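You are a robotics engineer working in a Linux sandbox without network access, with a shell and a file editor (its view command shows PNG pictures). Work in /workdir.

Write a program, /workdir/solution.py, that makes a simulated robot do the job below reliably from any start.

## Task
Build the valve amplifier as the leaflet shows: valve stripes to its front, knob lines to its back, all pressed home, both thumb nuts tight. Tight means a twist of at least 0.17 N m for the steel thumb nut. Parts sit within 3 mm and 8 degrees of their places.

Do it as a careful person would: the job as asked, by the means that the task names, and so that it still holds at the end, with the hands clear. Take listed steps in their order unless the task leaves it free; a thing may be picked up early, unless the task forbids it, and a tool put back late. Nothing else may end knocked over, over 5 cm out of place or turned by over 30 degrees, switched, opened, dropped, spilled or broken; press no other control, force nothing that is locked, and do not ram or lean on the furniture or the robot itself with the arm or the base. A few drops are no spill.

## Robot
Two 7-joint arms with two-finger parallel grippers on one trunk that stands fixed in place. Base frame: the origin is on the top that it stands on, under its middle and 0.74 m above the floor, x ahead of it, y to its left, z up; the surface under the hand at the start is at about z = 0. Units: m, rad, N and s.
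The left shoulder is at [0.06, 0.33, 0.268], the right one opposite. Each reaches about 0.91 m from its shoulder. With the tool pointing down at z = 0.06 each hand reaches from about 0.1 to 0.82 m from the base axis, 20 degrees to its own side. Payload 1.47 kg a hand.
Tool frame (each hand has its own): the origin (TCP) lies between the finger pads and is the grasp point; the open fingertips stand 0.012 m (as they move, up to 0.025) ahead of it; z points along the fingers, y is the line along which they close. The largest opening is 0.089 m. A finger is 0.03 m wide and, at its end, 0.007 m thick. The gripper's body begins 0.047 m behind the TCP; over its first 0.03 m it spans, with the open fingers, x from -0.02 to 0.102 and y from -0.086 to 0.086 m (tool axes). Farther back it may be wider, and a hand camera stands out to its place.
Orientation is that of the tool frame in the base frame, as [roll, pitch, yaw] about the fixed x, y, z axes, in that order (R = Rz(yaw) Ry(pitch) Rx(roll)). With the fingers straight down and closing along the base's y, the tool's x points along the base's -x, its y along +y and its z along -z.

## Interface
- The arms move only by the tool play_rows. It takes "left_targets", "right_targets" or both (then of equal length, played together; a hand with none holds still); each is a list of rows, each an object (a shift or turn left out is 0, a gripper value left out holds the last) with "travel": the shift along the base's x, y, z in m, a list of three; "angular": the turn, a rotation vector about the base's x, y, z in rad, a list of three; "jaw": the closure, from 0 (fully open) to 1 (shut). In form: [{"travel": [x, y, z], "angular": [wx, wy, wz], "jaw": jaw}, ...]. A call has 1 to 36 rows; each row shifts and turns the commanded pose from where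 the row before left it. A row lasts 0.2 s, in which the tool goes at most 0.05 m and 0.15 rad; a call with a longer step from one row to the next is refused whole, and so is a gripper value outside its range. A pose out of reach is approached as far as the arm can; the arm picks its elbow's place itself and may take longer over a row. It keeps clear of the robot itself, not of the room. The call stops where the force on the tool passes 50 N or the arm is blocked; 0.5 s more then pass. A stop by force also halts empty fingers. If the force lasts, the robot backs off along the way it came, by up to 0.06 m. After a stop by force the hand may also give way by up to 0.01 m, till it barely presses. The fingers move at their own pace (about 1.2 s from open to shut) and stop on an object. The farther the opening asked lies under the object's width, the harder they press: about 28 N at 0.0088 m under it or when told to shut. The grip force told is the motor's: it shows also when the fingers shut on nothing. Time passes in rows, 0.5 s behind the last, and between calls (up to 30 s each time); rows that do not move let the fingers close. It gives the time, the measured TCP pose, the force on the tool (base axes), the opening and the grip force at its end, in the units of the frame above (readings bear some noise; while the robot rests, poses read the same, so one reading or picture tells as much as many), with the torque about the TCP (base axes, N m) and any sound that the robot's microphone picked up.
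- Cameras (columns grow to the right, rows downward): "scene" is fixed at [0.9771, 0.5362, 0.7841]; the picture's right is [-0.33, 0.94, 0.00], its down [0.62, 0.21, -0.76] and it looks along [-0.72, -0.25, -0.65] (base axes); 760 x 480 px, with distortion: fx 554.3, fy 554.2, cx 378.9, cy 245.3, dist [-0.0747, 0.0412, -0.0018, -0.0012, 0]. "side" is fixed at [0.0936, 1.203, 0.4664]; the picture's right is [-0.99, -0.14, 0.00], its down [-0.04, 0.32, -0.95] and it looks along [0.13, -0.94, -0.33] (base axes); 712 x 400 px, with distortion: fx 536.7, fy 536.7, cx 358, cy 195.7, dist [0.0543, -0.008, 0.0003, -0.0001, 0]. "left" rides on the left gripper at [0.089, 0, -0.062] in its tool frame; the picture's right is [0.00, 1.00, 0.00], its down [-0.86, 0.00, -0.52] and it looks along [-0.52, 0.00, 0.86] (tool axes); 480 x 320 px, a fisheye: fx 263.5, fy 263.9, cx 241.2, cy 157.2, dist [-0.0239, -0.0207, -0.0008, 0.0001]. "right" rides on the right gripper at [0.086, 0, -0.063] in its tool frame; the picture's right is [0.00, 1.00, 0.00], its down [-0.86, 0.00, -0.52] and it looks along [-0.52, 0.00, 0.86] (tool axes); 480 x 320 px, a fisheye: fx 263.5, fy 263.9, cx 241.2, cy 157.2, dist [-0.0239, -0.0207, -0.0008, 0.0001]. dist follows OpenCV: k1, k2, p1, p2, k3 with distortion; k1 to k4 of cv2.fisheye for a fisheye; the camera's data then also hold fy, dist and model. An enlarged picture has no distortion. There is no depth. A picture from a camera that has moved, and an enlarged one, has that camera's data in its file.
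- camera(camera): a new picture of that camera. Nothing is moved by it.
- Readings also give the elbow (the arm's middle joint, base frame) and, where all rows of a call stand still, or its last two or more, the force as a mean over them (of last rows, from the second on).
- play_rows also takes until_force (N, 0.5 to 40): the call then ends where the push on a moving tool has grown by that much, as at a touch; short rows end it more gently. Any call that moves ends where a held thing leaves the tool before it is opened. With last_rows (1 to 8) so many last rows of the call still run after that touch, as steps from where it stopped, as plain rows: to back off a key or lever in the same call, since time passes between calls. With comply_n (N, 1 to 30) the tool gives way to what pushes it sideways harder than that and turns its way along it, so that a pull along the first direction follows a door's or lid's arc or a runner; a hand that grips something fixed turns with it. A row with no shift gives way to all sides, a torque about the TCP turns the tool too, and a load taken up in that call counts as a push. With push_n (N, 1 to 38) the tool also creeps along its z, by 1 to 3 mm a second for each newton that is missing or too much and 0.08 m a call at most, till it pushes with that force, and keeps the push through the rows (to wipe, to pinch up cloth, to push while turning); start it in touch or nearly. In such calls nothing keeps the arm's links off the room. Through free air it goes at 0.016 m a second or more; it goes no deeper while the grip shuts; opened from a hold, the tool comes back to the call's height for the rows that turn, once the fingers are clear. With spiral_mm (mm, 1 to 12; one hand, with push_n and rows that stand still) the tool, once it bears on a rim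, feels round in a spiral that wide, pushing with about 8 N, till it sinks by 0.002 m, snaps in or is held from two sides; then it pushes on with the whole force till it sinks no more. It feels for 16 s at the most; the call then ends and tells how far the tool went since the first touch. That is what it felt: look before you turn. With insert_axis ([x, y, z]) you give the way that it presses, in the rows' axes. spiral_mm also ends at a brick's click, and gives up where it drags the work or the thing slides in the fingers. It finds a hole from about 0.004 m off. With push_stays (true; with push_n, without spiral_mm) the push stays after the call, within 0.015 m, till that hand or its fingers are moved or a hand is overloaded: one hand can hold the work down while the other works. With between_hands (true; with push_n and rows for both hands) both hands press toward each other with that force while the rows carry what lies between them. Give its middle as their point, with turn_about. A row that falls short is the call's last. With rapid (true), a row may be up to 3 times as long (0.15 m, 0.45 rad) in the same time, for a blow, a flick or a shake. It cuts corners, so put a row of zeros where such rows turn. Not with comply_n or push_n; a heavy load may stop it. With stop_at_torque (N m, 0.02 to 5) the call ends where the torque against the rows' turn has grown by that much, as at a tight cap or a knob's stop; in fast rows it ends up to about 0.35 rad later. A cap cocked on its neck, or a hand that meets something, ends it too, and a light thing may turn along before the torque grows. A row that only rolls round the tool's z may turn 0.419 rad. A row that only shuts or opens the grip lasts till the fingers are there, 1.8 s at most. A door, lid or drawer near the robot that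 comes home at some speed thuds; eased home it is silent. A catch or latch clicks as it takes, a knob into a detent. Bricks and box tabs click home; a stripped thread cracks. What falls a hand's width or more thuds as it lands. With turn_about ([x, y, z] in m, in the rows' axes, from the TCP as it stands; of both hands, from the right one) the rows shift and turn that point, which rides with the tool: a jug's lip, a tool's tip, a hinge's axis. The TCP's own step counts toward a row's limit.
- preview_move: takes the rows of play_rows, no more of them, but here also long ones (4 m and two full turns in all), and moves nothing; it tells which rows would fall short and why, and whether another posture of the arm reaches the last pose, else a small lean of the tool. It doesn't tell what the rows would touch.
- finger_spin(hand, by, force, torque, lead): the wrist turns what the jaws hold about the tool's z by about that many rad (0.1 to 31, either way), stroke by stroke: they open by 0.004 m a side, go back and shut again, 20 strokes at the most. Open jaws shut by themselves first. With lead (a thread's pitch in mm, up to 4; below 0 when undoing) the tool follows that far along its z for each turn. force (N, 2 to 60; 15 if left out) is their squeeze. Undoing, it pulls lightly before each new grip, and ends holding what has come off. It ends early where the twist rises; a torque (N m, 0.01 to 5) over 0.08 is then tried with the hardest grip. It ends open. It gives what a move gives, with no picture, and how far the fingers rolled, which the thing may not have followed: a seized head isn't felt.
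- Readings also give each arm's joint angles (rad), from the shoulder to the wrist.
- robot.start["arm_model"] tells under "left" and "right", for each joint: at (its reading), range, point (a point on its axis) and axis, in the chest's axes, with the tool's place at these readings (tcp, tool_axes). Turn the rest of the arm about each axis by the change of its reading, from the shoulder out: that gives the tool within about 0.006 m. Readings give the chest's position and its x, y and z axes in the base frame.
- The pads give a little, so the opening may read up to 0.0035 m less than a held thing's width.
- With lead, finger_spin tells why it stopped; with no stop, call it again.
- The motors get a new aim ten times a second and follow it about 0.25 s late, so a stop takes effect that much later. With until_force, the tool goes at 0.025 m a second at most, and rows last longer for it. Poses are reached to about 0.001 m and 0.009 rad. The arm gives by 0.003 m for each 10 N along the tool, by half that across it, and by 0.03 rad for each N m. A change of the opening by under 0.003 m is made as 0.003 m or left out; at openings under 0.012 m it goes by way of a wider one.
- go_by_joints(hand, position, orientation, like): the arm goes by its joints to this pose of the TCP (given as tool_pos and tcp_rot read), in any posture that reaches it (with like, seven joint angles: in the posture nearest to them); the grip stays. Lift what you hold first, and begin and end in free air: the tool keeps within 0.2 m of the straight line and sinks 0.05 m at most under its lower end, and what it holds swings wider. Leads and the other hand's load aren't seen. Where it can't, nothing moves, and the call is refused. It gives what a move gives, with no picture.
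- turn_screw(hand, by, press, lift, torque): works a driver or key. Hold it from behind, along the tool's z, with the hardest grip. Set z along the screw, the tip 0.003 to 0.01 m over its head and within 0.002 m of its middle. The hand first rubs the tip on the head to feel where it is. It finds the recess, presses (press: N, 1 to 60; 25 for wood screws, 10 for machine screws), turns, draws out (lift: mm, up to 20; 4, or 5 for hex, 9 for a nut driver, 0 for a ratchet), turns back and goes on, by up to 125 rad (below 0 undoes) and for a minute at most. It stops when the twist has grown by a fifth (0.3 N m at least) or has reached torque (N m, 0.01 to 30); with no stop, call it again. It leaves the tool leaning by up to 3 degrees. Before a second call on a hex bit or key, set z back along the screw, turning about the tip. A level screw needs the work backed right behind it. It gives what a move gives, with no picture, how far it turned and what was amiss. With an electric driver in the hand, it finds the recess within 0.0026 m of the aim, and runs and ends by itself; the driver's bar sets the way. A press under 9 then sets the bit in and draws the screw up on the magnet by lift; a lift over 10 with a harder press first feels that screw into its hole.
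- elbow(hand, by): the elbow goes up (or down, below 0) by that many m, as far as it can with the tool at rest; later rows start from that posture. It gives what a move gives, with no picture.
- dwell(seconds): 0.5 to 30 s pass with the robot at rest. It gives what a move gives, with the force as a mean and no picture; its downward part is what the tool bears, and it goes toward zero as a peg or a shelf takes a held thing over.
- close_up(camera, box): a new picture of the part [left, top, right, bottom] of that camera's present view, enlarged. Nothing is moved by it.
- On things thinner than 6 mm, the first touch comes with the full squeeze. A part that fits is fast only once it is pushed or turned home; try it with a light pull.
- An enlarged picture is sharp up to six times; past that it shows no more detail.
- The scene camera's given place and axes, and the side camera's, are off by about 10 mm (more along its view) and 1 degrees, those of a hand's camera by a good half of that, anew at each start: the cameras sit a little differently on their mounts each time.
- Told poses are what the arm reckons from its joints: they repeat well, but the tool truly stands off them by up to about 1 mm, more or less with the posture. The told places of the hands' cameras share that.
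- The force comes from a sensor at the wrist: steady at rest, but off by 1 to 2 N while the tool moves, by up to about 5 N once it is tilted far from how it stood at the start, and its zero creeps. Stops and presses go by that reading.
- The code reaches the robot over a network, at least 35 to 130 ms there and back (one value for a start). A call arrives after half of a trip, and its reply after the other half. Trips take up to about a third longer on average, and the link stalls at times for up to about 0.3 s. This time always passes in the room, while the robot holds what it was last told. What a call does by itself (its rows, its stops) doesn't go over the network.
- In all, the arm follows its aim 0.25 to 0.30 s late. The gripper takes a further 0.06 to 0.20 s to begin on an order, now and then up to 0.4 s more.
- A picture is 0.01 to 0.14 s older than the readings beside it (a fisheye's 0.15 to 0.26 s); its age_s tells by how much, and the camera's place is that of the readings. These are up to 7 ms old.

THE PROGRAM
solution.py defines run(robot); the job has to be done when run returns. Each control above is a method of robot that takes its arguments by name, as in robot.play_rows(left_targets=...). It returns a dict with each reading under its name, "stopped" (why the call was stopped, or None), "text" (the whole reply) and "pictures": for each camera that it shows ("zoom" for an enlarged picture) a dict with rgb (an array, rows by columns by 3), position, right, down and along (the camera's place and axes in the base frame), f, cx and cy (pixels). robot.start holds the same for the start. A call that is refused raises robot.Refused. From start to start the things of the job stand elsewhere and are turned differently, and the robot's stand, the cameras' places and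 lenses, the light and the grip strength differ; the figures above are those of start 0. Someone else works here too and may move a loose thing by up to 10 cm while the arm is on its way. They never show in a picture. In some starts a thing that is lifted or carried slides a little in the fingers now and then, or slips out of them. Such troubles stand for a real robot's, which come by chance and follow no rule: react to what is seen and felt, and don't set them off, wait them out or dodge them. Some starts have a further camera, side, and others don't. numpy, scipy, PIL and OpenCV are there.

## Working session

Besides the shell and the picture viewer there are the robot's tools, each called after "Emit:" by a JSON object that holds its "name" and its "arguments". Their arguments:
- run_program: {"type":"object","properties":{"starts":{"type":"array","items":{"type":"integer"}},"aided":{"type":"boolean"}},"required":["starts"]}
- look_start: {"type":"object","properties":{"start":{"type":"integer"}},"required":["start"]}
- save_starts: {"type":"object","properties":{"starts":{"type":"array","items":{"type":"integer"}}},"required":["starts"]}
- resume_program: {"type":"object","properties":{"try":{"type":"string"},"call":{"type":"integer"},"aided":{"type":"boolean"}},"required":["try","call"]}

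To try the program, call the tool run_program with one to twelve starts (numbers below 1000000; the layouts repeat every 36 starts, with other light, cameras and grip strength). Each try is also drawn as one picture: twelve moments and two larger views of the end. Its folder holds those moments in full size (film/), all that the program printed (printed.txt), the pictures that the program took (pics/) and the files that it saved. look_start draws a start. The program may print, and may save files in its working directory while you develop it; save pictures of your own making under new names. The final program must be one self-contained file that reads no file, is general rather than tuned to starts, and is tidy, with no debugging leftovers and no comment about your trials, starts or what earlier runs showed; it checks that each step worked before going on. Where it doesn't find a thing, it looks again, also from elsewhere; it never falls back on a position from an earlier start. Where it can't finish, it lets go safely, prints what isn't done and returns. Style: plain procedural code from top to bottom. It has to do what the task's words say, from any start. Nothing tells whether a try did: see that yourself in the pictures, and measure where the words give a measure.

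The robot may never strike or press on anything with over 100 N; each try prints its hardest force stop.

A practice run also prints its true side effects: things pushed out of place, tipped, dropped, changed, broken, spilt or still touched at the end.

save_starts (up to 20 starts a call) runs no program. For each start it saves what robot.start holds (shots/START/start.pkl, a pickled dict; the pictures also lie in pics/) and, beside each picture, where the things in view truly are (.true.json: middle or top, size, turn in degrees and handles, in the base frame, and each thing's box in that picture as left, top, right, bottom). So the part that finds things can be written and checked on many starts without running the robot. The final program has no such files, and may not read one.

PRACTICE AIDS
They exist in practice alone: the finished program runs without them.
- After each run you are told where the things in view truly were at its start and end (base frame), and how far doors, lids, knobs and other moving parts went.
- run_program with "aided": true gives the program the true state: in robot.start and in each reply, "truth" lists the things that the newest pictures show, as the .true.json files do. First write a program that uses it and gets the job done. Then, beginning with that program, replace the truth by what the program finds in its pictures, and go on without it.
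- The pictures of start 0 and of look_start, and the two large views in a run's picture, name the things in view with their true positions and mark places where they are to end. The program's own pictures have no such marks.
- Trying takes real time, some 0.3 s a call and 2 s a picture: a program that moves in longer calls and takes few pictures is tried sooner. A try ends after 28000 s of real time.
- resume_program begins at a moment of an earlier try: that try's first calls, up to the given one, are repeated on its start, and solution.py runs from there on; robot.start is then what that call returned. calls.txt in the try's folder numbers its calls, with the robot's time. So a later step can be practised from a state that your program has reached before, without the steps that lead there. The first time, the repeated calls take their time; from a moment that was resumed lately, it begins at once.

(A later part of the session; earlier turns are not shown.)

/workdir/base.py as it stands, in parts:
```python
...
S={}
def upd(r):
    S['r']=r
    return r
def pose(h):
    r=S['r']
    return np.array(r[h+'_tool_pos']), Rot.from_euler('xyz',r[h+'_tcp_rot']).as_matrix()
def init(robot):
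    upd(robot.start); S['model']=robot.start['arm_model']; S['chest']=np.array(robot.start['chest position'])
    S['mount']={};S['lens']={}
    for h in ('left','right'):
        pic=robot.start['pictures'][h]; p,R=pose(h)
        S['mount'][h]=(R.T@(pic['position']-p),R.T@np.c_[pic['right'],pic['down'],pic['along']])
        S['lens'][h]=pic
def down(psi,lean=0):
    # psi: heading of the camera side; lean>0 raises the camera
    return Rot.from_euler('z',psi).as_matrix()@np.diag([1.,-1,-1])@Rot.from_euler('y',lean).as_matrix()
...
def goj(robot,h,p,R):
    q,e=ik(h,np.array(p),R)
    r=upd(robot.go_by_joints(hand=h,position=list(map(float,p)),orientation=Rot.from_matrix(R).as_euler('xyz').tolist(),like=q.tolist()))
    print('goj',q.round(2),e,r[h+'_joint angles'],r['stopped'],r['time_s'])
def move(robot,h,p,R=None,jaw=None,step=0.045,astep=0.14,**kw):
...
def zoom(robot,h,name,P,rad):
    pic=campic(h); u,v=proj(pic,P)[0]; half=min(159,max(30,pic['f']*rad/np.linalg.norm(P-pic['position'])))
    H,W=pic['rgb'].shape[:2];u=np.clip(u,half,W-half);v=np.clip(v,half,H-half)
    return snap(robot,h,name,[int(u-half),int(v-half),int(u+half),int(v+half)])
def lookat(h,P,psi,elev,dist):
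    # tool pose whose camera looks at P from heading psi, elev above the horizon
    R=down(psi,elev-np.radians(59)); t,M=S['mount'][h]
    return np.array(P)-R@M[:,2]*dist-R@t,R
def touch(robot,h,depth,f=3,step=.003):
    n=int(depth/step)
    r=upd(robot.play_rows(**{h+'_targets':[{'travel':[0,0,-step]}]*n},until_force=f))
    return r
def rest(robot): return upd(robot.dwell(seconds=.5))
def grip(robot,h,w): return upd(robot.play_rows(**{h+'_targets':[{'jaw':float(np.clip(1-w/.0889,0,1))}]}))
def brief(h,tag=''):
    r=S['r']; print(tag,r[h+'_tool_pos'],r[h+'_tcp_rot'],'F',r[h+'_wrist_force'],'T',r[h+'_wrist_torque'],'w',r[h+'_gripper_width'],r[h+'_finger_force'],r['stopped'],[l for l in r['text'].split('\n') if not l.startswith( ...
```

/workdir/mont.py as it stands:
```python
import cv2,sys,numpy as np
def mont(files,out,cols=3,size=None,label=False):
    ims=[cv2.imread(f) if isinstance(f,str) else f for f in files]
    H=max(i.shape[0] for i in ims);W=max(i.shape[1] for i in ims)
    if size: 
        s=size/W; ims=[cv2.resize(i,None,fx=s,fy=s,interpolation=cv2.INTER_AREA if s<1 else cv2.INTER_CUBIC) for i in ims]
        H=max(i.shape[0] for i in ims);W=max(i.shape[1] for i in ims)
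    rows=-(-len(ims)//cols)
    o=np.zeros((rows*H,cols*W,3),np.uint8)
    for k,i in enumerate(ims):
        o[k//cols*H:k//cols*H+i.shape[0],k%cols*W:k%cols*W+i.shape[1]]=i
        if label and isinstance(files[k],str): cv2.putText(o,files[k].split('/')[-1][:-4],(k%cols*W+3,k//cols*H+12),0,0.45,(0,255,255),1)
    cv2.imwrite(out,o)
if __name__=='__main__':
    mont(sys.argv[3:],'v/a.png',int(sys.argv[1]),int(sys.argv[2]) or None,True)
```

```bash
cd /workdir; python3 - <<'E'
s=open('base.py').read()
i=s.index('def brief')
s=s[:i]+'''LOG=open('log.txt','w') if __name__!='base' else None
def log(*a):
    print(*a,file=LOG,flush=True)
def brief(h,tag=''):
    r=S['r']; log(tag,'t',r['time_s'],r[h+'_tool_pos'],r[h+'_tcp_rot'],'F',r[h+'_wrist_force'],'Tz',r[h+'_wrist_torque'][2],'w',r[h+'_gripper_width'],r[h+'_finger_force'],[l[:230] for l in r['text'].split('\\n') if not l.startswith(('left','right','chest','time_s'))])
def truth(robot,name,near):
    T=[t for t in S['r']['truth'] if t['name']==name]
    t=min(T,key=lambda t:np.linalg.norm(np.array(t['centre'][:2])-near[:2])); return t
def push(robot,h,n,rows=8,**kw):
    return upd(robot.play_rows(**{h+'_targets':[{}]*rows},push_n=n,**kw))
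D=np.radians
A=-1.7341;EX=np.array([np.cos(A),np.sin(A),0]);EY=np.array([-EX[1],EX[0],0])
def W(x,y,z): return np.array([.2797,.2091,z])+x*EX+y*EY
def up(robot,h,z): p,R=pose(h); return move(robot,h,[p[0],p[1],z])
'''
s=s.replace("print('goj'","log('goj'")
open('base.py','w').write(s)
E
cat base.py > solution.py; cat >> solution.py <<'E'
def run(robot):
    init(robot); h='left'
    goj(robot,'right',[0.30,-0.45,0.33],down(D(0)))
    goj(robot,'left',[0.3,0.1,0.30],down(D(-170)))
    for k,(xy,yaw,x,zt,off) in enumerate([((.22,-.03),-60,-.104,.038,0),((.22,-.09),-110,-.052,.038,.0015),((.3,-.03),-130,0,.038,.003),((.3,-.09),-90,.078,.036,0)]):
        psi=D(-150); R=down(psi+D(yaw)-A)
        move(robot,h,[*xy,.22],R,jaw=.55);move(robot,h,[*xy,.08],R);rest(robot)
        zoom(robot,h,f'a{k}',np.array([*xy,.027]),.03)
        move(robot,h,[*xy,zt],R);rest(robot);grip(robot,h,0);brief(h,'grip')
        up(robot,h,.22)
        move(robot,h,W(x,-.062,.22),down(psi));move(robot,h,W(x+off,-.062,.105),down(psi));rest(robot)
        zoom(robot,h,f'b{k}',W(x,-.062,.078),.035); brief(h,'hover')
        touch(robot,h,.03,3,.001); brief(h,'touch')
        push(robot,h,8);brief(h,'push8')
        zoom(robot,h,f'c{k}',W(x,-.062,.068),.035)
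        push(robot,h,20,spiral_mm=4);brief(h,'spiral')
        push(robot,h,30);brief(h,'push30')
        grip(robot,h,.04);up(robot,h,.12);rest(robot)
        zoom(robot,h,f'd{k}',W(x,-.062,.068),.035)
        upd(robot.dwell(seconds=.5)); log(truth(robot,'cream knob' if k<3 else 'red lamp cap',W(x,-.062,0)),W(x,-.062,0),truth(robot,'amplifier chassis',W(0,0,0))['centre'])
        up(robot,h,.22)
E
```

```text
(no output)
```

Emit:
{"name": "run_program", "arguments": {"starts": [1], "aided": true}}

```text
start 1: the program ran to its end; ended at 144 s after 94 calls; force stops 0; side effects: none; picture: runs/009_start1/film.png
truly, at the start (base frame, m): amplifier chassis middle [0.279, 0.208, 0.085], turned -100.0 degrees; valve shield middle [0.392, 0.591, 0.042], turned -49.0 degrees; valve shield middle [0.533, 0.504, 0.033], turned 15.0 degrees; valve guard middle [0.32, -0.165, 0.031], turned 0.0 degrees; short valve middle [0.215, 0.455, 0.047], turned -65.0 degrees; short valve middle [0.29, 0.545, 0.047], turned -120.0 degrees; tall valve middle [0.215, 0.545, 0.055], turned -80.0 degrees; tall valve middle [0.36, 0.5, 0.055], turned -105.0 degrees; fat valve middle [0.29, 0.455, 0.058], turned -55.0 degrees; cream knob middle [0.22, -0.03, 0.018], turned -60.0 degrees; cream knob middle [0.22, -0.09, 0.018], turned -110.0 degrees; cream knob middle [0.3, -0.03, 0.018], turned -130.0 degrees; red lamp cap middle [0.3, -0.09, 0.018], turned -90.0 degrees; steel thumb nut middle [0.42, -0.03, 0.018], turned -90.0 degrees; steel thumb nut middle [0.42, -0.09, 0.018], turned -90.0 degrees; amplifier leaflet middle [0.602, 0.193, 0.133], turned -88.0 degrees
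truly, at the end (base frame, m): amplifier chassis middle [0.279, 0.208, 0.085], turned -100.0 degrees; valve shield middle [0.392, 0.591, 0.042], turned -49.0 degrees; valve shield middle [0.533, 0.504, 0.033], turned 15.0 degrees; valve guard middle [0.32, -0.165, 0.031], turned 0.0 degrees; short valve middle [0.215, 0.455, 0.047], turned -65.0 degrees; short valve middle [0.29, 0.545, 0.047], turned -120.0 degrees; tall valve middle [0.215, 0.545, 0.055], turned -80.0 degrees; tall valve middle [0.36, 0.5, 0.055], turned -105.0 degrees; fat valve middle [0.29, 0.455, 0.058], turned -55.0 degrees; cream knob middle [0.236, 0.322, 0.064], turned -103.0 degrees; cream knob middle [0.227, 0.27, 0.064], turned -101.0 degrees; cream knob middle [0.218, 0.218, 0.064], turned -101.0 degrees; red lamp cap middle [0.205, 0.142, 0.064], turned -105.0 degrees; steel thumb nut middle [0.42, -0.03, 0.018], turned -90.0 degrees; steel thumb nut middle [0.42, -0.09, 0.018], turned -90.0 degrees; white synth plug middle [0.27, -0.373, 0.007], turned -90.0 degrees
```

```bash
cd /workdir; cat runs/009_start1/log.txt; python3 mont.py 4 360 runs/009_start1/[abcd]?.png
```

```text
goj [-0.46 -0.72  0.    2.36  0.    1.5  -0.46] 6.683180198098389e-06 [-0.463, -0.726, -0.003, 2.363, 0.0, 1.503, -0.463] None 3.0
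goj [ 0.76 -0.5   0.    2.3   0.    1.34 -2.2 ] 3.345731692990022e-05 [0.768, -0.497, -0.003, 2.302, 0.0, 1.34, -2.201] None 4.9
grip t 13.5 [0.22, -0.0302, 0.0379] [-3.138, 0.004, -1.934] F [-0.2, 0.2, -0.1] Tz 0.0 w 0.0215 27.3 []
hover t 20.7 [0.2348, 0.3211, 0.105] [3.141, -0.002, -2.62] F [0.0, -0.4, -0.3] Tz 0.01 w 0.0215 27.4 []
touch t 24.3 [0.2352, 0.3211, 0.0934] [3.141, -0.002, -2.62] F [0.1, -0.1, -0.3] Tz 0.0 w 0.0215 27.3 ["stopped in row 14 (left hand): the force on the tool changed by as much as was asked; the commanded pose now lies on the row's line, as far along as the tool got"]
push8 t 26.5 [0.2362, 0.3214, 0.0936] [-3.138, 0.002, -2.618] F [-0.2, -1.1, 6.6] Tz 0.0 w 0.0215 28.4 []
spiral t 30.7 [0.2343, 0.3228, 0.0826] [-3.14, -0.002, -2.621] F [0.7, -0.6, 0.5] Tz -0.06 w 0.0215 27.7 ['the left tool went since the first touch: [-0.0018, 0.0012, -0.0108]', 'heard: snap', 'stopped in row 8 (left hand): it sank and bears again, or is held from two sides; the commanded pose is now the measured one']
push30 t 32.9 [0.2345, 0.3228, 0.0825] [-3.141, -0.007, -2.62] F [-13.0, -1.9, 28.4] Tz 0.01 w 0.0215 27.7 []
{'name': 'cream knob', 'centre': [0.236, 0.322, 0.064], 'size': [0.027, 0.027, 0.018], 'yaw': -103.0, 'tilt': 0, 'foot_top_z': [0.055, 0.073]} [0.23543307 0.32179622 0.        ] [0.279, 0.208, 0.085]
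grip t 49.5 [0.2195, -0.0906, 0.0373] [3.14, -0.005, -2.803] F [-0.4, -0.2, -0.5] Tz 0.01 w 0.0215 27.7 []
hover t 56.0 [0.2273, 0.2689, 0.1055] [-3.14, 0.003, -2.621] F [-0.1, -0.3, -0.4] Tz 0.01 w 0.0215 27.8 []
touch t 59.4 [0.2271, 0.2695, 0.095] [-3.142, 0.003, -2.621] F [-0.6, -0.2, 0.3] Tz 0.01 w 0.0215 27.7 ["stopped in row 13 (left hand): the force on the tool changed by as much as was asked; the commanded pose now lies on the row's line, as far along as the tool got"]
push8 t 61.6 [0.2283, 0.269, 0.0947] [-3.14, 0.007, -2.62] F [-1.1, 1.1, 6.5] Tz 0.02 w 0.0215 28.0 []
spiral t 67.7 [0.2267, 0.2713, 0.0834] [-3.128, -0.009, -2.62] F [0.5, -0.4, 0.8] Tz 0.06 w 0.0215 27.7 ['the left tool went since the first touch: [-0.0019, 0.0026, -0.0115]', 'heard: snap', 'stopped in row 8 (left hand): it sank and bears again, or is held from two sides; the commanded pose is now the measured one']
push30 t 69.9 [0.227, 0.2715, 0.083] [-3.132, -0.015, -2.613] F [-13.7, 1.3, 31.6] Tz 0.16 w 0.0215 28.4 []
{'name': 'cream knob', 'centre': [0.227, 0.27, 0.064], 'size': [0.027, 0.027, 0.018], 'yaw': -101.0, 'tilt': 0, 'foot_top_z': [0.055, 0.073]} [0.22697897 0.27048806 0.        ] [0.279, 0.208, 0.085]
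grip t 84.4 [0.3003, -0.0307, 0.0377] [-3.138, 0.005, 3.131] F [-0.5, -0.3, 0.1] Tz 0.01 w 0.0215 27.8 []
hover t 90.5 [0.218, 0.2155, 0.1058] [-3.138, -0.002, -2.623] F [-0.1, -0.2, 0.1] Tz 0.01 w 0.0215 28.1 []
touch t 93.7 [0.2188, 0.2158, 0.096] [-3.138, -0.002, -2.623] F [-0.3, -0.4, 0.3] Tz 0.01 w 0.0215 28.0 ["stopped in row 12 (left hand): the force on the tool changed by as much as was asked; the commanded pose now lies on the row's line, as far along as the tool got"]
push8 t 96.0 [0.2196, 0.2155, 0.0958] [-3.136, -0.002, -2.622] F [-2.0, -0.3, 7.5] Tz 0.02 w 0.0215 28.1 []
spiral t 100.4 [0.2185, 0.2194, 0.0842] [-3.136, 0.002, -2.616] F [-0.2, -0.4, 0.3] Tz 0.07 w 0.0215 27.4 ['the left tool went since the first touch: [-0.0009, 0.004, -0.0115]', 'heard: snap', 'stopped in row 8 (left hand): it sank and bears again, or is held from two sides; the commanded pose is now the measured one']
push30 t 102.6 [0.2191, 0.2196, 0.0824] [3.14, -0.002, -2.611] F [-13.8, 5.9, 31.0] Tz 0.13 w 0.0215 28.1 []
{'name': 'cream knob', 'centre': [0.218, 0.218, 0.064], 'size': [0.027, 0.027, 0.018], 'yaw': -101.0, 'tilt': 0, 'foot_top_z': [0.055, 0.073]} [0.21852488 0.21917989 0.        ] [0.279, 0.208, 0.085]
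grip t 117.5 [0.2999, -0.0905, 0.0361] [-3.142, 0.0, -2.459] F [-0.2, -0.6, -0.3] Tz 0.01 w 0.0207 27.8 []
hover t 123.5 [0.2057, 0.1429, 0.1057] [-3.136, -0.002, -2.618] F [-0.5, -0.1, -0.4] Tz 0.01 w 0.0207 28.1 []
touch t 127.7 [0.2057, 0.1424, 0.0907] [-3.136, -0.002, -2.618] F [-0.5, -0.5, 0.4] Tz 0.01 w 0.0207 28.2 ["stopped in row 17 (left hand): the force on the tool changed by as much as was asked; the commanded pose now lies on the row's line, as far along as the tool got"]
push8 t 130.0 [0.2045, 0.1427, 0.0828] [-3.138, -0.005, -2.618] F [-8.0, 1.0, 6.8] Tz 0.04 w 0.0203 28.2 ['heard: snap']
spiral t 135.3 [0.2037, 0.1426, 0.0826] [-3.131, 0.019, -2.623] F [-0.2, -0.3, -0.5] Tz 0.02 w 0.0203 27.8 ['the left tool went since the first touch: [-0.0008, 0.0, -0.0004]', 'stopped in row 8 (left hand): it sank and bears again, or is held from two sides; the commanded pose is now the measured one']
push30 t 137.5 [0.2041, 0.1426, 0.0792] [-3.14, 0.019, -2.621] F [-8.7, 11.1, 30.1] Tz 0.08 w 0.0203 28.5 []
{'name': 'red lamp cap', 'centre': [0.205, 0.142, 0.064], 'size': [0.021, 0.021, 0.018], 'yaw': -105.0, 'tilt': 0, 'foot_top_z': [0.055, 0.073]} [0.20584373 0.14221763 0.        ] [0.279, 0.208, 0.085]
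```

View /workdir/v/a.png

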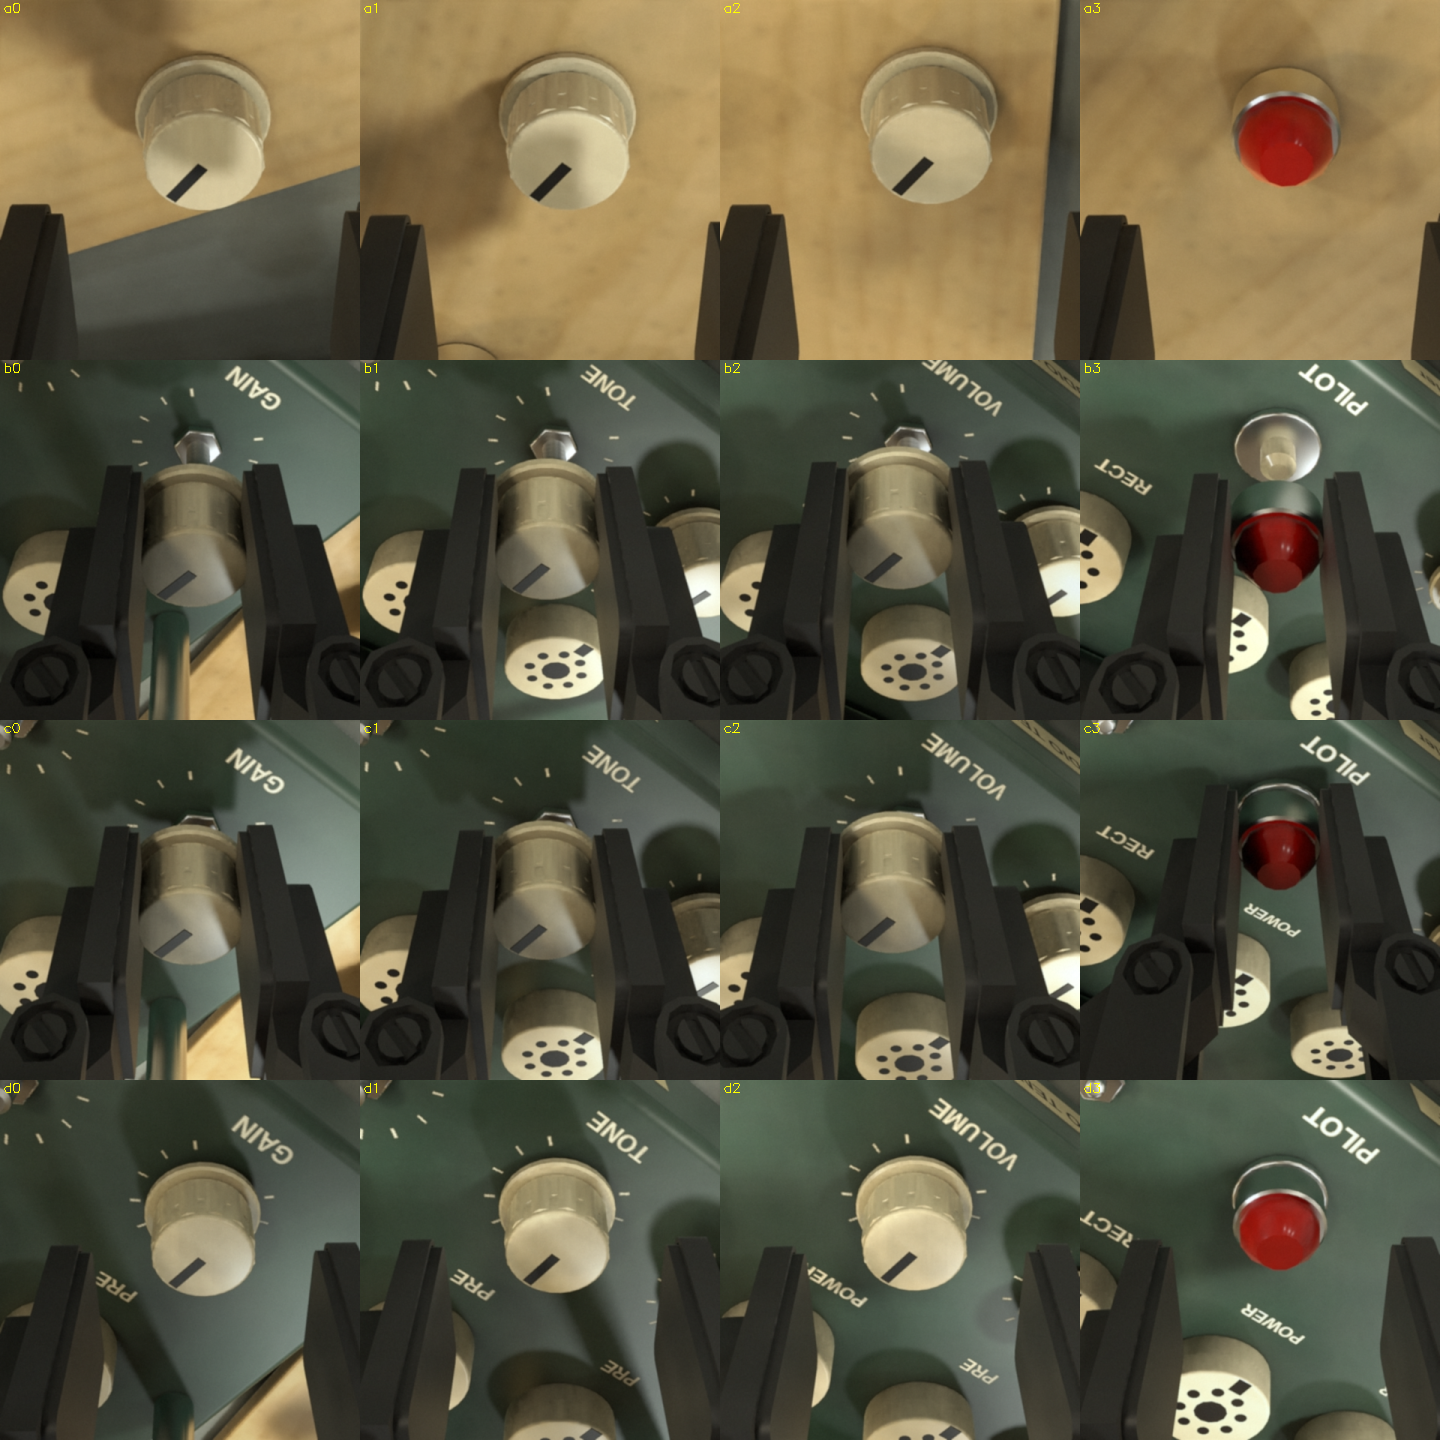

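```bash
cd /workdir; cat base.py > solution.py; cat >> solution.py <<'E'
def run(robot):
    init(robot); h='left'
    goj(robot,'right',[0.30,-0.45,0.33],down(D(0)))
    goj(robot,'left',[0.35,0.4,0.30],down(D(-90)))
    for k,(P,psi) in enumerate([((.215,.455,.05),-100),((.29,.455,.055),-90),((.36,.5,.055),-30)]):
        p,R=lookat(h,P,D(psi),D(30),.26); move(robot,h,p,R);rest(robot);zoom(robot,h,f's{k}',np.array(P),.06)
    move(robot,h,[.3,.45,.27],down(D(-90)))
    jobs=[('short valve',(.215,.455),-65,-.104,.084,-45),('short valve',(.29,.545),-120,-.052,.084,-45),('valve shield',(.392,.591),None,-.104,.075,0),('valve shield',(.533,.504),None,-.052,.066,0),
      ('tall valve',(.215,.545),-80,0,.1,-45),('tall valve',(.36,.5),-105,.052,.1,-45),('fat valve',(.29,.455),-55,.104,.106,-45)]
    for k,(name,xy,yaw,x,top,rel) in enumerate(jobs):
        psi=A+D(rel); R=down(psi+(D(yaw)-A if yaw else 0)); zt=top-.006
        move(robot,h,[*xy,.27],R,jaw=.4);move(robot,h,[*xy,zt+.05],R);rest(robot)
        zoom(robot,h,f'a{k}',np.array([*xy,top-.04]),.05)
        move(robot,h,[*xy,zt],R);rest(robot);grip(robot,h,0);brief(h,name+' grip')
        move(robot,h,[*xy,zt+.03],R,step=.01);brief(h,'lift');up(robot,h,.29)
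        zh=.064+top-.016+.008 if yaw else .2
        move(robot,h,W(x,0,.29),down(psi));move(robot,h,W(x,0,zh),down(psi));rest(robot)
        zoom(robot,h,f'b{k}',W(x,0,zh-.05),.05); brief(h,'hover')
        touch(robot,h,.03 if yaw else .1,3,.001 if yaw else .003); brief(h,'touch')
        push(robot,h,20,spiral_mm=4);brief(h,'spiral')
        zoom(robot,h,f'c{k}',W(x,0,.09),.05)
        if 'snap' not in S['r']['text']: push(robot,h,30);brief(h,'push30')
        grip(robot,h,.048);up(robot,h,.2);rest(robot)
        zoom(robot,h,f'd{k}',W(x,0,.09),.05)
        upd(robot.dwell(seconds=.5)); log(truth(robot,name,W(x,0,0)),W(x,0,0))
        up(robot,h,.27)
E
sed -i "s/\[l\[:230\] for l in/[l[:75] for l in/" base.py solution.py
```

```text
(no output)
```

Emit:
{"name": "run_program", "arguments": {"starts": [1], "aided": true}}

```text
start 1: the program ran to its end; ended at 332 s after 173 calls; force stops 1, the hardest at 50 N; side effects: none; picture: runs/010_start1/film.png
truly, at the start (base frame, m): amplifier chassis middle [0.279, 0.208, 0.085], turned -100.0 degrees; valve shield middle [0.392, 0.591, 0.042], turned -49.0 degrees; valve shield middle [0.533, 0.504, 0.033], turned 15.0 degrees; valve guard middle [0.32, -0.165, 0.031], turned 0.0 degrees; short valve middle [0.215, 0.455, 0.047], turned -65.0 degrees; short valve middle [0.29, 0.545, 0.047], turned -120.0 degrees; tall valve middle [0.215, 0.545, 0.055], turned -80.0 degrees; tall valve middle [0.36, 0.5, 0.055], turned -105.0 degrees; fat valve middle [0.29, 0.455, 0.058], turned -55.0 degrees; cream knob middle [0.22, -0.03, 0.018], turned -60.0 degrees; cream knob middle [0.22, -0.09, 0.018], turned -110.0 degrees; cream knob middle [0.3, -0.03, 0.018], turned -130.0 degrees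; red lamp cap middle [0.3, -0.09, 0.018], turned -90.0 degrees; steel thumb nut middle [0.42, -0.03, 0.018], turned -90.0 degrees; steel thumb nut middle [0.42, -0.09, 0.018], turned -90.0 degrees; amplifier leaflet middle [0.602, 0.193, 0.133], turned -88.0 degrees
truly, at the end (base frame, m): amplifier chassis middle [0.358, 0.272, 0.085], turned -123.0 degrees; valve shield middle [0.4, 0.646, 0.042], turned -46.0 degrees; valve shield middle [0.292, 0.259, 0.085], turned 7.0 degrees; valve guard middle [0.32, -0.165, 0.031], turned 0.0 degrees; short valve middle [0.235, 0.494, 0.047], turned -58.0 degrees; short valve middle [0.321, 0.556, 0.027], turned -156.0 degrees; tall valve middle [0.225, 0.584, 0.055], turned -74.0 degrees; tall valve middle [0.373, 0.553, 0.055], turned -101.0 degrees; fat valve middle [0.308, 0.503, 0.058], turned -51.0 degrees; cream knob middle [0.22, -0.03, 0.018], turned -60.0 degrees; cream knob middle [0.22, -0.09, 0.018], turned -110.0 degrees; cream knob middle [0.3, -0.03, 0.018], turned -130.0 degrees; red lamp cap middle [0.3, -0.09, 0.018], turned -90.0 degrees; steel thumb nut middle [0.42, -0.03, 0.018], turned -90.0 degrees; steel thumb nut middle [0.42, -0.09, 0.018], turned -90.0 degrees; white synth plug middle [0.27, -0.373, 0.007], turned -90.0 degrees
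stopped stopped in row 3 (left hand): the force on the tool passed its limit at 50 N (the readings are from after the stop); the commanded pose is now the measured one
```

```bash
cd /workdir; grep -v -e ^lift -e ^hover runs/010_start1/log.txt; python3 mont.py 7 280 runs/010_start1/[abcd]?.png runs/010_start1/s?.png
```

```text
goj [-0.46 -0.72  0.    2.36  0.    1.5  -0.46] 6.683180198098389e-06 [-0.463, -0.726, -0.003, 2.363, 0.0, 1.503, -0.463] None 3.0
goj [-0.24 -0.62  0.    2.39  0.    1.38 -1.81] 3.1874774199037434e-06 [-0.201, -0.623, -0.024, 2.388, -0.016, 1.379, -1.789] None 5.5
short valve grip t 25.3 [0.2152, 0.4553, 0.0783] [3.141, 0.002, -1.918] F [-0.4, -0.5, -0.4] Tz 0.01 w 0.0 21.8 []
touch t 39.4 [0.2974, 0.3119, 0.1101] [3.14, -0.002, -2.518] F [-0.2, -0.6, -0.6] Tz -0.01 w 0.0 22.0 []
spiral t 43.5 [0.2941, 0.3126, 0.0807] [-3.131, 0.0, -2.522] F [-0.6, -0.5, 0.8] Tz 0.01 w 0.0 22.2 ['the left tool went since the first touch: [-0.0031, 0.0004, -0.0065]', 'stopped in row 8 (left hand): it sank and bears again, or is held from two ']
push30 t 45.9 [0.2943, 0.3127, 0.0807] [-3.124, 0.0, -2.524] F [-16.7, 2.4, 30.2] Tz -0.07 w 0.0 22.2 []
{'name': 'short valve', 'centre': [0.235, 0.494, 0.047], 'size': [0.032, 0.032, 0.074], 'yaw': -58.0, 'tilt': 0, 'foot_top_z': [0.01, 0.084]} [0.2966082  0.31171634 0.        ]
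short valve grip t 65.2 [0.2897, 0.5449, 0.079] [3.135, 0.003, -2.878] F [-0.2, -1.5, 1.4] Tz -0.01 w 0.0261 20.6 []
touch t 79.7 [0.2884, 0.2603, 0.1097] [-3.142, 0.001, -2.52] F [-0.2, -0.1, -0.2] Tz 0.01 w 0.0261 21.5 []
spiral t 99.0 [0.2888, 0.2608, 0.076] [-3.136, 0.003, -2.503] F [-1.1, 3.6, 8.2] Tz -0.02 w 0.0257 21.4 ['the left tool went since the first touch: [-0.0003, 0.0001, 0.0]']
push30 t 101.3 [0.2913, 0.2581, 0.0744] [-3.119, 0.002, -2.52] F [-8.8, -3.6, 29.9] Tz 0.06 w 0.03 19.6 []
{'name': 'short valve', 'centre': [0.235, 0.494, 0.047], 'size': [0.032, 0.032, 0.074], 'yaw': -58.0, 'tilt': 0, 'foot_top_z': [0.01, 0.084]} [0.2881541  0.26040817 0.        ]
valve shield grip t 117.5 [0.3918, 0.5905, 0.0696] [3.14, 0.0, -1.731] F [-0.2, -0.2, -0.3] Tz 0.0 w 0.0 20.4 []
touch t 132.2 [0.297, 0.3119, 0.1012] [3.14, -0.012, -1.74] F [-0.1, -0.6, -0.3] Tz 0.02 w 0.0 19.9 []
spiral t 135.7 [0.2934, 0.3116, 0.0811] [-3.123, -0.014, -1.75] F [-3.0, 0.0, 4.7] Tz 0.01 w 0.0 20.0 ['the left tool went since the first touch: [-0.0032, 0.0, -0.0064]', 'stopped in row 8 (left hand): it sank and bears again, or is held from two ']
push30 t 138.1 [0.2938, 0.3118, 0.081] [-3.119, -0.016, -1.752] F [-16.9, 0.1, 29.7] Tz -0.04 w 0.0 19.6 []
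{'name': 'valve shield', 'centre': [0.533, 0.504, 0.033], 'size': [0.039, 0.039, 0.066], 'yaw': 15.0, 'tilt': 0, 'foot_top_z': [0.0, 0.066]} [0.2966082  0.31171634 0.        ]
valve shield grip t 155.8 [0.5331, 0.5053, 0.0599] [-3.141, 0.002, -1.736] F [-0.6, -0.5, -0.3] Tz 0.01 w 0.0386 27.1 []
touch t 171.4 [0.288, 0.2606, 0.113] [3.14, -0.001, -1.733] F [-0.5, -0.1, 0.6] Tz 0.01 w 0.0386 27.2 ['stopped in row 31 (left hand): the force on the tool changed by as much as ']
spiral t 188.6 [0.29, 0.2614, 0.1125] [-3.136, -0.007, -1.693] F [0.6, -1.5, 7.5] Tz 0.0 w 0.0386 27.3 ['the left tool went since the first touch: [0.0008, 0.0013, -0.0004]']
push30 t 191.0 [0.2918, 0.2612, 0.0905] [-3.133, -0.005, -1.711] F [0.1, 1.3, 17.2] Tz -0.01 w 0.0374 24.8 []
{'name': 'valve shield', 'centre': [0.292, 0.259, 0.085], 'size': [0.039, 0.039, 0.066], 'yaw': 7.0, 'tilt': 0, 'foot_top_z': [0.052, 0.118]} [0.2881541  0.26040817 0.        ]
tall valve grip t 206.6 [0.215, 0.5451, 0.0942] [3.14, 0.0, -2.185] F [-0.2, -0.8, -0.1] Tz 0.0 w 0.0 17.6 []
touch t 220.7 [0.2801, 0.2098, 0.1271] [-3.14, -0.005, -2.527] F [-0.3, -0.6, -0.2] Tz 0.01 w 0.0 17.4 []
spiral t 241.0 [0.2772, 0.2169, 0.0751] [-3.133, 0.002, -2.478] F [0.3, -4.1, 6.2] Tz 0.01 w 0.0 17.7 ['the left tool went since the first touch: [-0.0029, 0.0074, 0.0]']
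push30 t 243.4 [0.2773, 0.2168, 0.075] [-3.138, 0.0, -2.478] F [-12.6, -0.4, 30.8] Tz 0.03 w 0.0 22.2 []
{'name': 'tall valve', 'centre': [0.373, 0.553, 0.055], 'size': [0.032, 0.032, 0.09], 'yaw': -101.0, 'tilt': 0, 'foot_top_z': [0.01, 0.1]} [0.2797 0.2091 0.    ]
tall valve grip t 258.7 [0.36, 0.5001, 0.0944] [-3.14, -0.002, -2.62] F [-0.3, -0.1, 0.1] Tz 0.01 w 0.0 22.5 []
touch t 268.4 [0.2713, 0.1581, 0.1842] [3.133, 0.0, -2.515] F [-1.2, 0.7, 0.5] Tz 0.02 w 0.0 0.1 ['stops so far: 1, the hardest at 50 N', 'stopped in row 7 (left hand): the force on the tool changed by as much as w']
spiral t 277.4 [0.267, 0.165, 0.17] [-3.128, 0.007, -2.527] F [-0.9, -0.1, 1.1] Tz 0.01 w 0.0 0.1 ['the left tool went since the first touch: [-0.0052, 0.0077, -0.0143]', 'stops so far: 1, the hardest at 50 N', 'stopped in row 8 (left hand): it sank and bears again, or is held from two ']
push30 t 279.8 [0.268, 0.164, 0.1698] [-3.117, 0.007, -2.529] F [-12.6, 10.2, 28.8] Tz -0.01 w 0.0 0.0 ['stops so far: 1, the hardest at 50 N']
{'name': 'tall valve', 'centre': [0.373, 0.553, 0.055], 'size': [0.032, 0.032, 0.09], 'yaw': -101.0, 'tilt': 0, 'foot_top_z': [0.01, 0.1]} [0.2712459  0.15779183 0.        ]
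fat valve grip t 295.7 [0.2899, 0.4548, 0.1001] [3.14, 0.0, -1.745] F [0.1, -0.4, -0.3] Tz 0.01 w 0.0 22.8 ['stops so far: 1, the hardest at 50 N']
touch t 309.8 [0.2638, 0.1077, 0.1321] [-3.133, -0.007, -2.522] F [-0.1, -0.3, 0.0] Tz 0.01 w 0.0 22.8 ['stops so far: 1, the hardest at 50 N']
spiral t 322.5 [0.2638, 0.1074, 0.0525] [-3.131, -0.008, -2.522] F [-0.1, -0.4, -0.3] Tz 0.01 w 0.0 22.5 ['stops so far: 1, the hardest at 50 N']
push30 t 324.9 [0.2637, 0.1066, 0.023] [-3.137, -0.002, -2.52] F [-9.5, 8.3, 32.3] Tz 0.05 w 0.0 22.4 ['stops so far: 1, the hardest at 50 N']
{'name': 'fat valve', 'centre': [0.308, 0.503, 0.058], 'size': [0.038, 0.038, 0.096], 'yaw': -51.0, 'tilt': 0, 'foot_top_z': [0.01, 0.106]} [0.2627918  0.10648366 0.        ]
```

View /workdir/v/a.png

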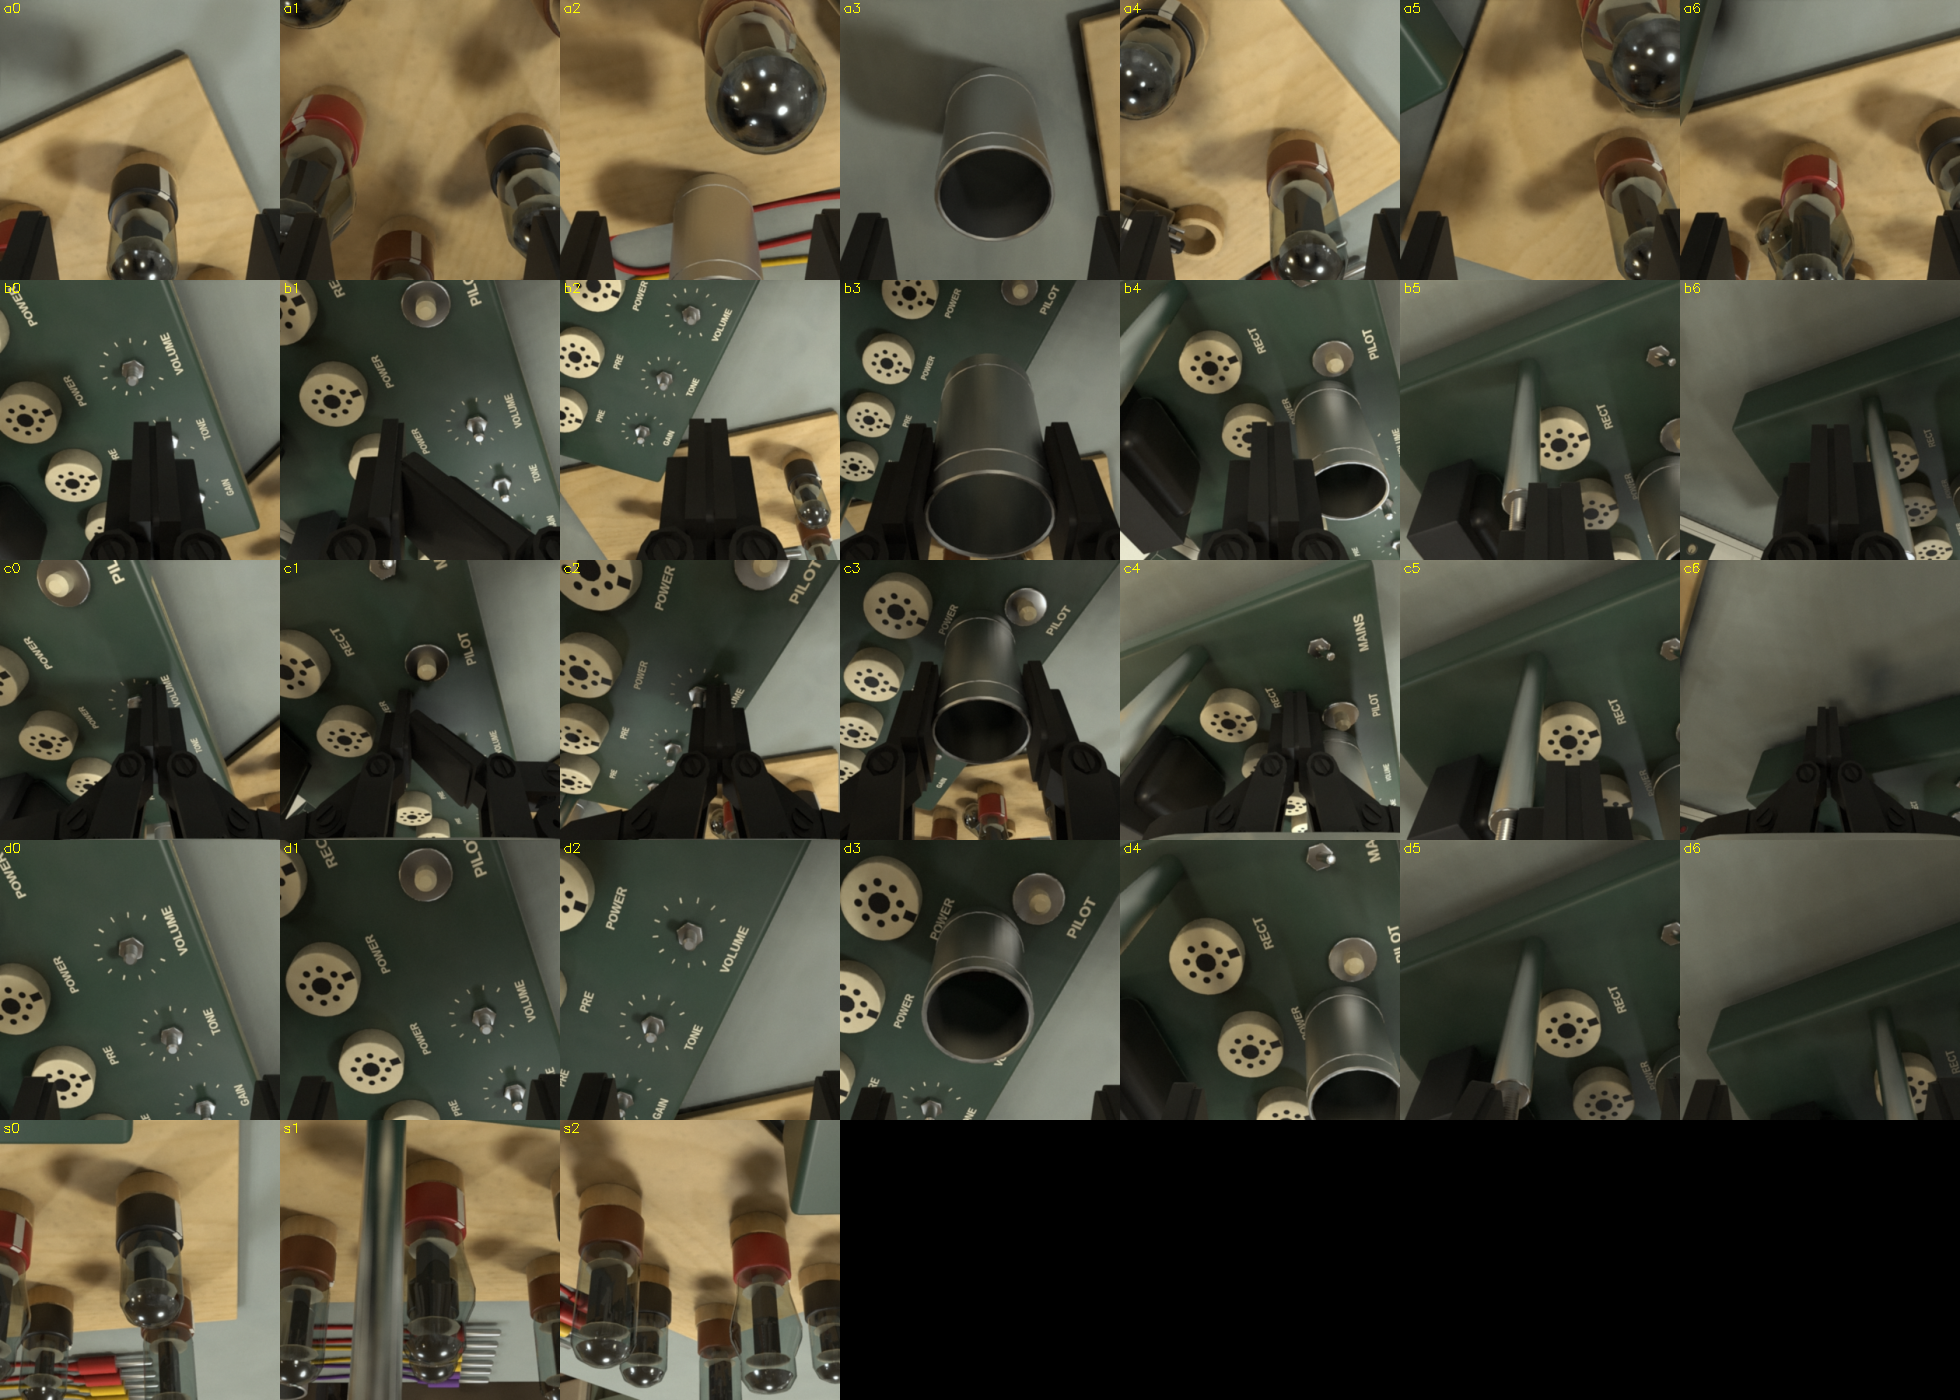

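```bash
cd /workdir; python3 - <<'E'
s=open('solution.py').read()
i=s.index('    for k,(P,psi) in enumerate');j=s.index('    move(robot,h,[.3,.45,.27]')
open('solution.py','w').write(s[:i]+s[j:])
E
```

```text
(no output)
```

Emit:
{"name": "run_program", "arguments": {"starts": [1], "aided": true}}

```text
start 1: the program ran to its end; ended at 306 s after 162 calls; force stops 0; side effects: none; picture: runs/011_start1/film.png
truly, at the start (base frame, m): amplifier chassis middle [0.279, 0.208, 0.085], turned -100.0 degrees; valve shield middle [0.392, 0.591, 0.042], turned -49.0 degrees; valve shield middle [0.533, 0.504, 0.033], turned 15.0 degrees; valve guard middle [0.32, -0.165, 0.031], turned 0.0 degrees; short valve middle [0.215, 0.455, 0.047], turned -65.0 degrees; short valve middle [0.29, 0.545, 0.047], turned -120.0 degrees; tall valve middle [0.215, 0.545, 0.055], turned -80.0 degrees; tall valve middle [0.36, 0.5, 0.055], turned -105.0 degrees; fat valve middle [0.29, 0.455, 0.058], turned -55.0 degrees; cream knob middle [0.22, -0.03, 0.018], turned -60.0 degrees; cream knob middle [0.22, -0.09, 0.018], turned -110.0 degrees; cream knob middle [0.3, -0.03, 0.018], turned -130.0 degrees; red lamp cap middle [0.3, -0.09, 0.018], turned -90.0 degrees; steel thumb nut middle [0.42, -0.03, 0.018], turned -90.0 degrees; steel thumb nut middle [0.42, -0.09, 0.018], turned -90.0 degrees; amplifier leaflet middle [0.602, 0.193, 0.133], turned -88.0 degrees
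truly, at the end (base frame, m): amplifier chassis middle [0.279, 0.208, 0.085], turned -100.0 degrees; valve shield middle [0.298, 0.31, 0.085], turned -55.0 degrees; valve shield middle [0.289, 0.259, 0.085], turned 6.0 degrees; valve guard middle [0.32, -0.165, 0.031], turned 0.0 degrees; short valve middle [0.297, 0.311, 0.09], turned -99.0 degrees; short valve middle [0.288, 0.26, 0.09], turned -100.0 degrees; tall valve middle [0.279, 0.208, 0.098], turned -99.0 degrees; tall valve middle [0.27, 0.157, 0.098], turned -100.0 degrees; fat valve middle [0.261, 0.106, 0.101], turned -100.0 degrees; cream knob middle [0.22, -0.03, 0.018], turned -60.0 degrees; cream knob middle [0.22, -0.09, 0.018], turned -110.0 degrees; cream knob middle [0.3, -0.03, 0.018], turned -130.0 degrees; red lamp cap middle [0.3, -0.09, 0.018], turned -90.0 degrees; steel thumb nut middle [0.42, -0.03, 0.018], turned -90.0 degrees; steel thumb nut middle [0.42, -0.09, 0.018], turned -90.0 degrees; white synth plug middle [0.27, -0.373, 0.007], turned -90.0 degrees
```

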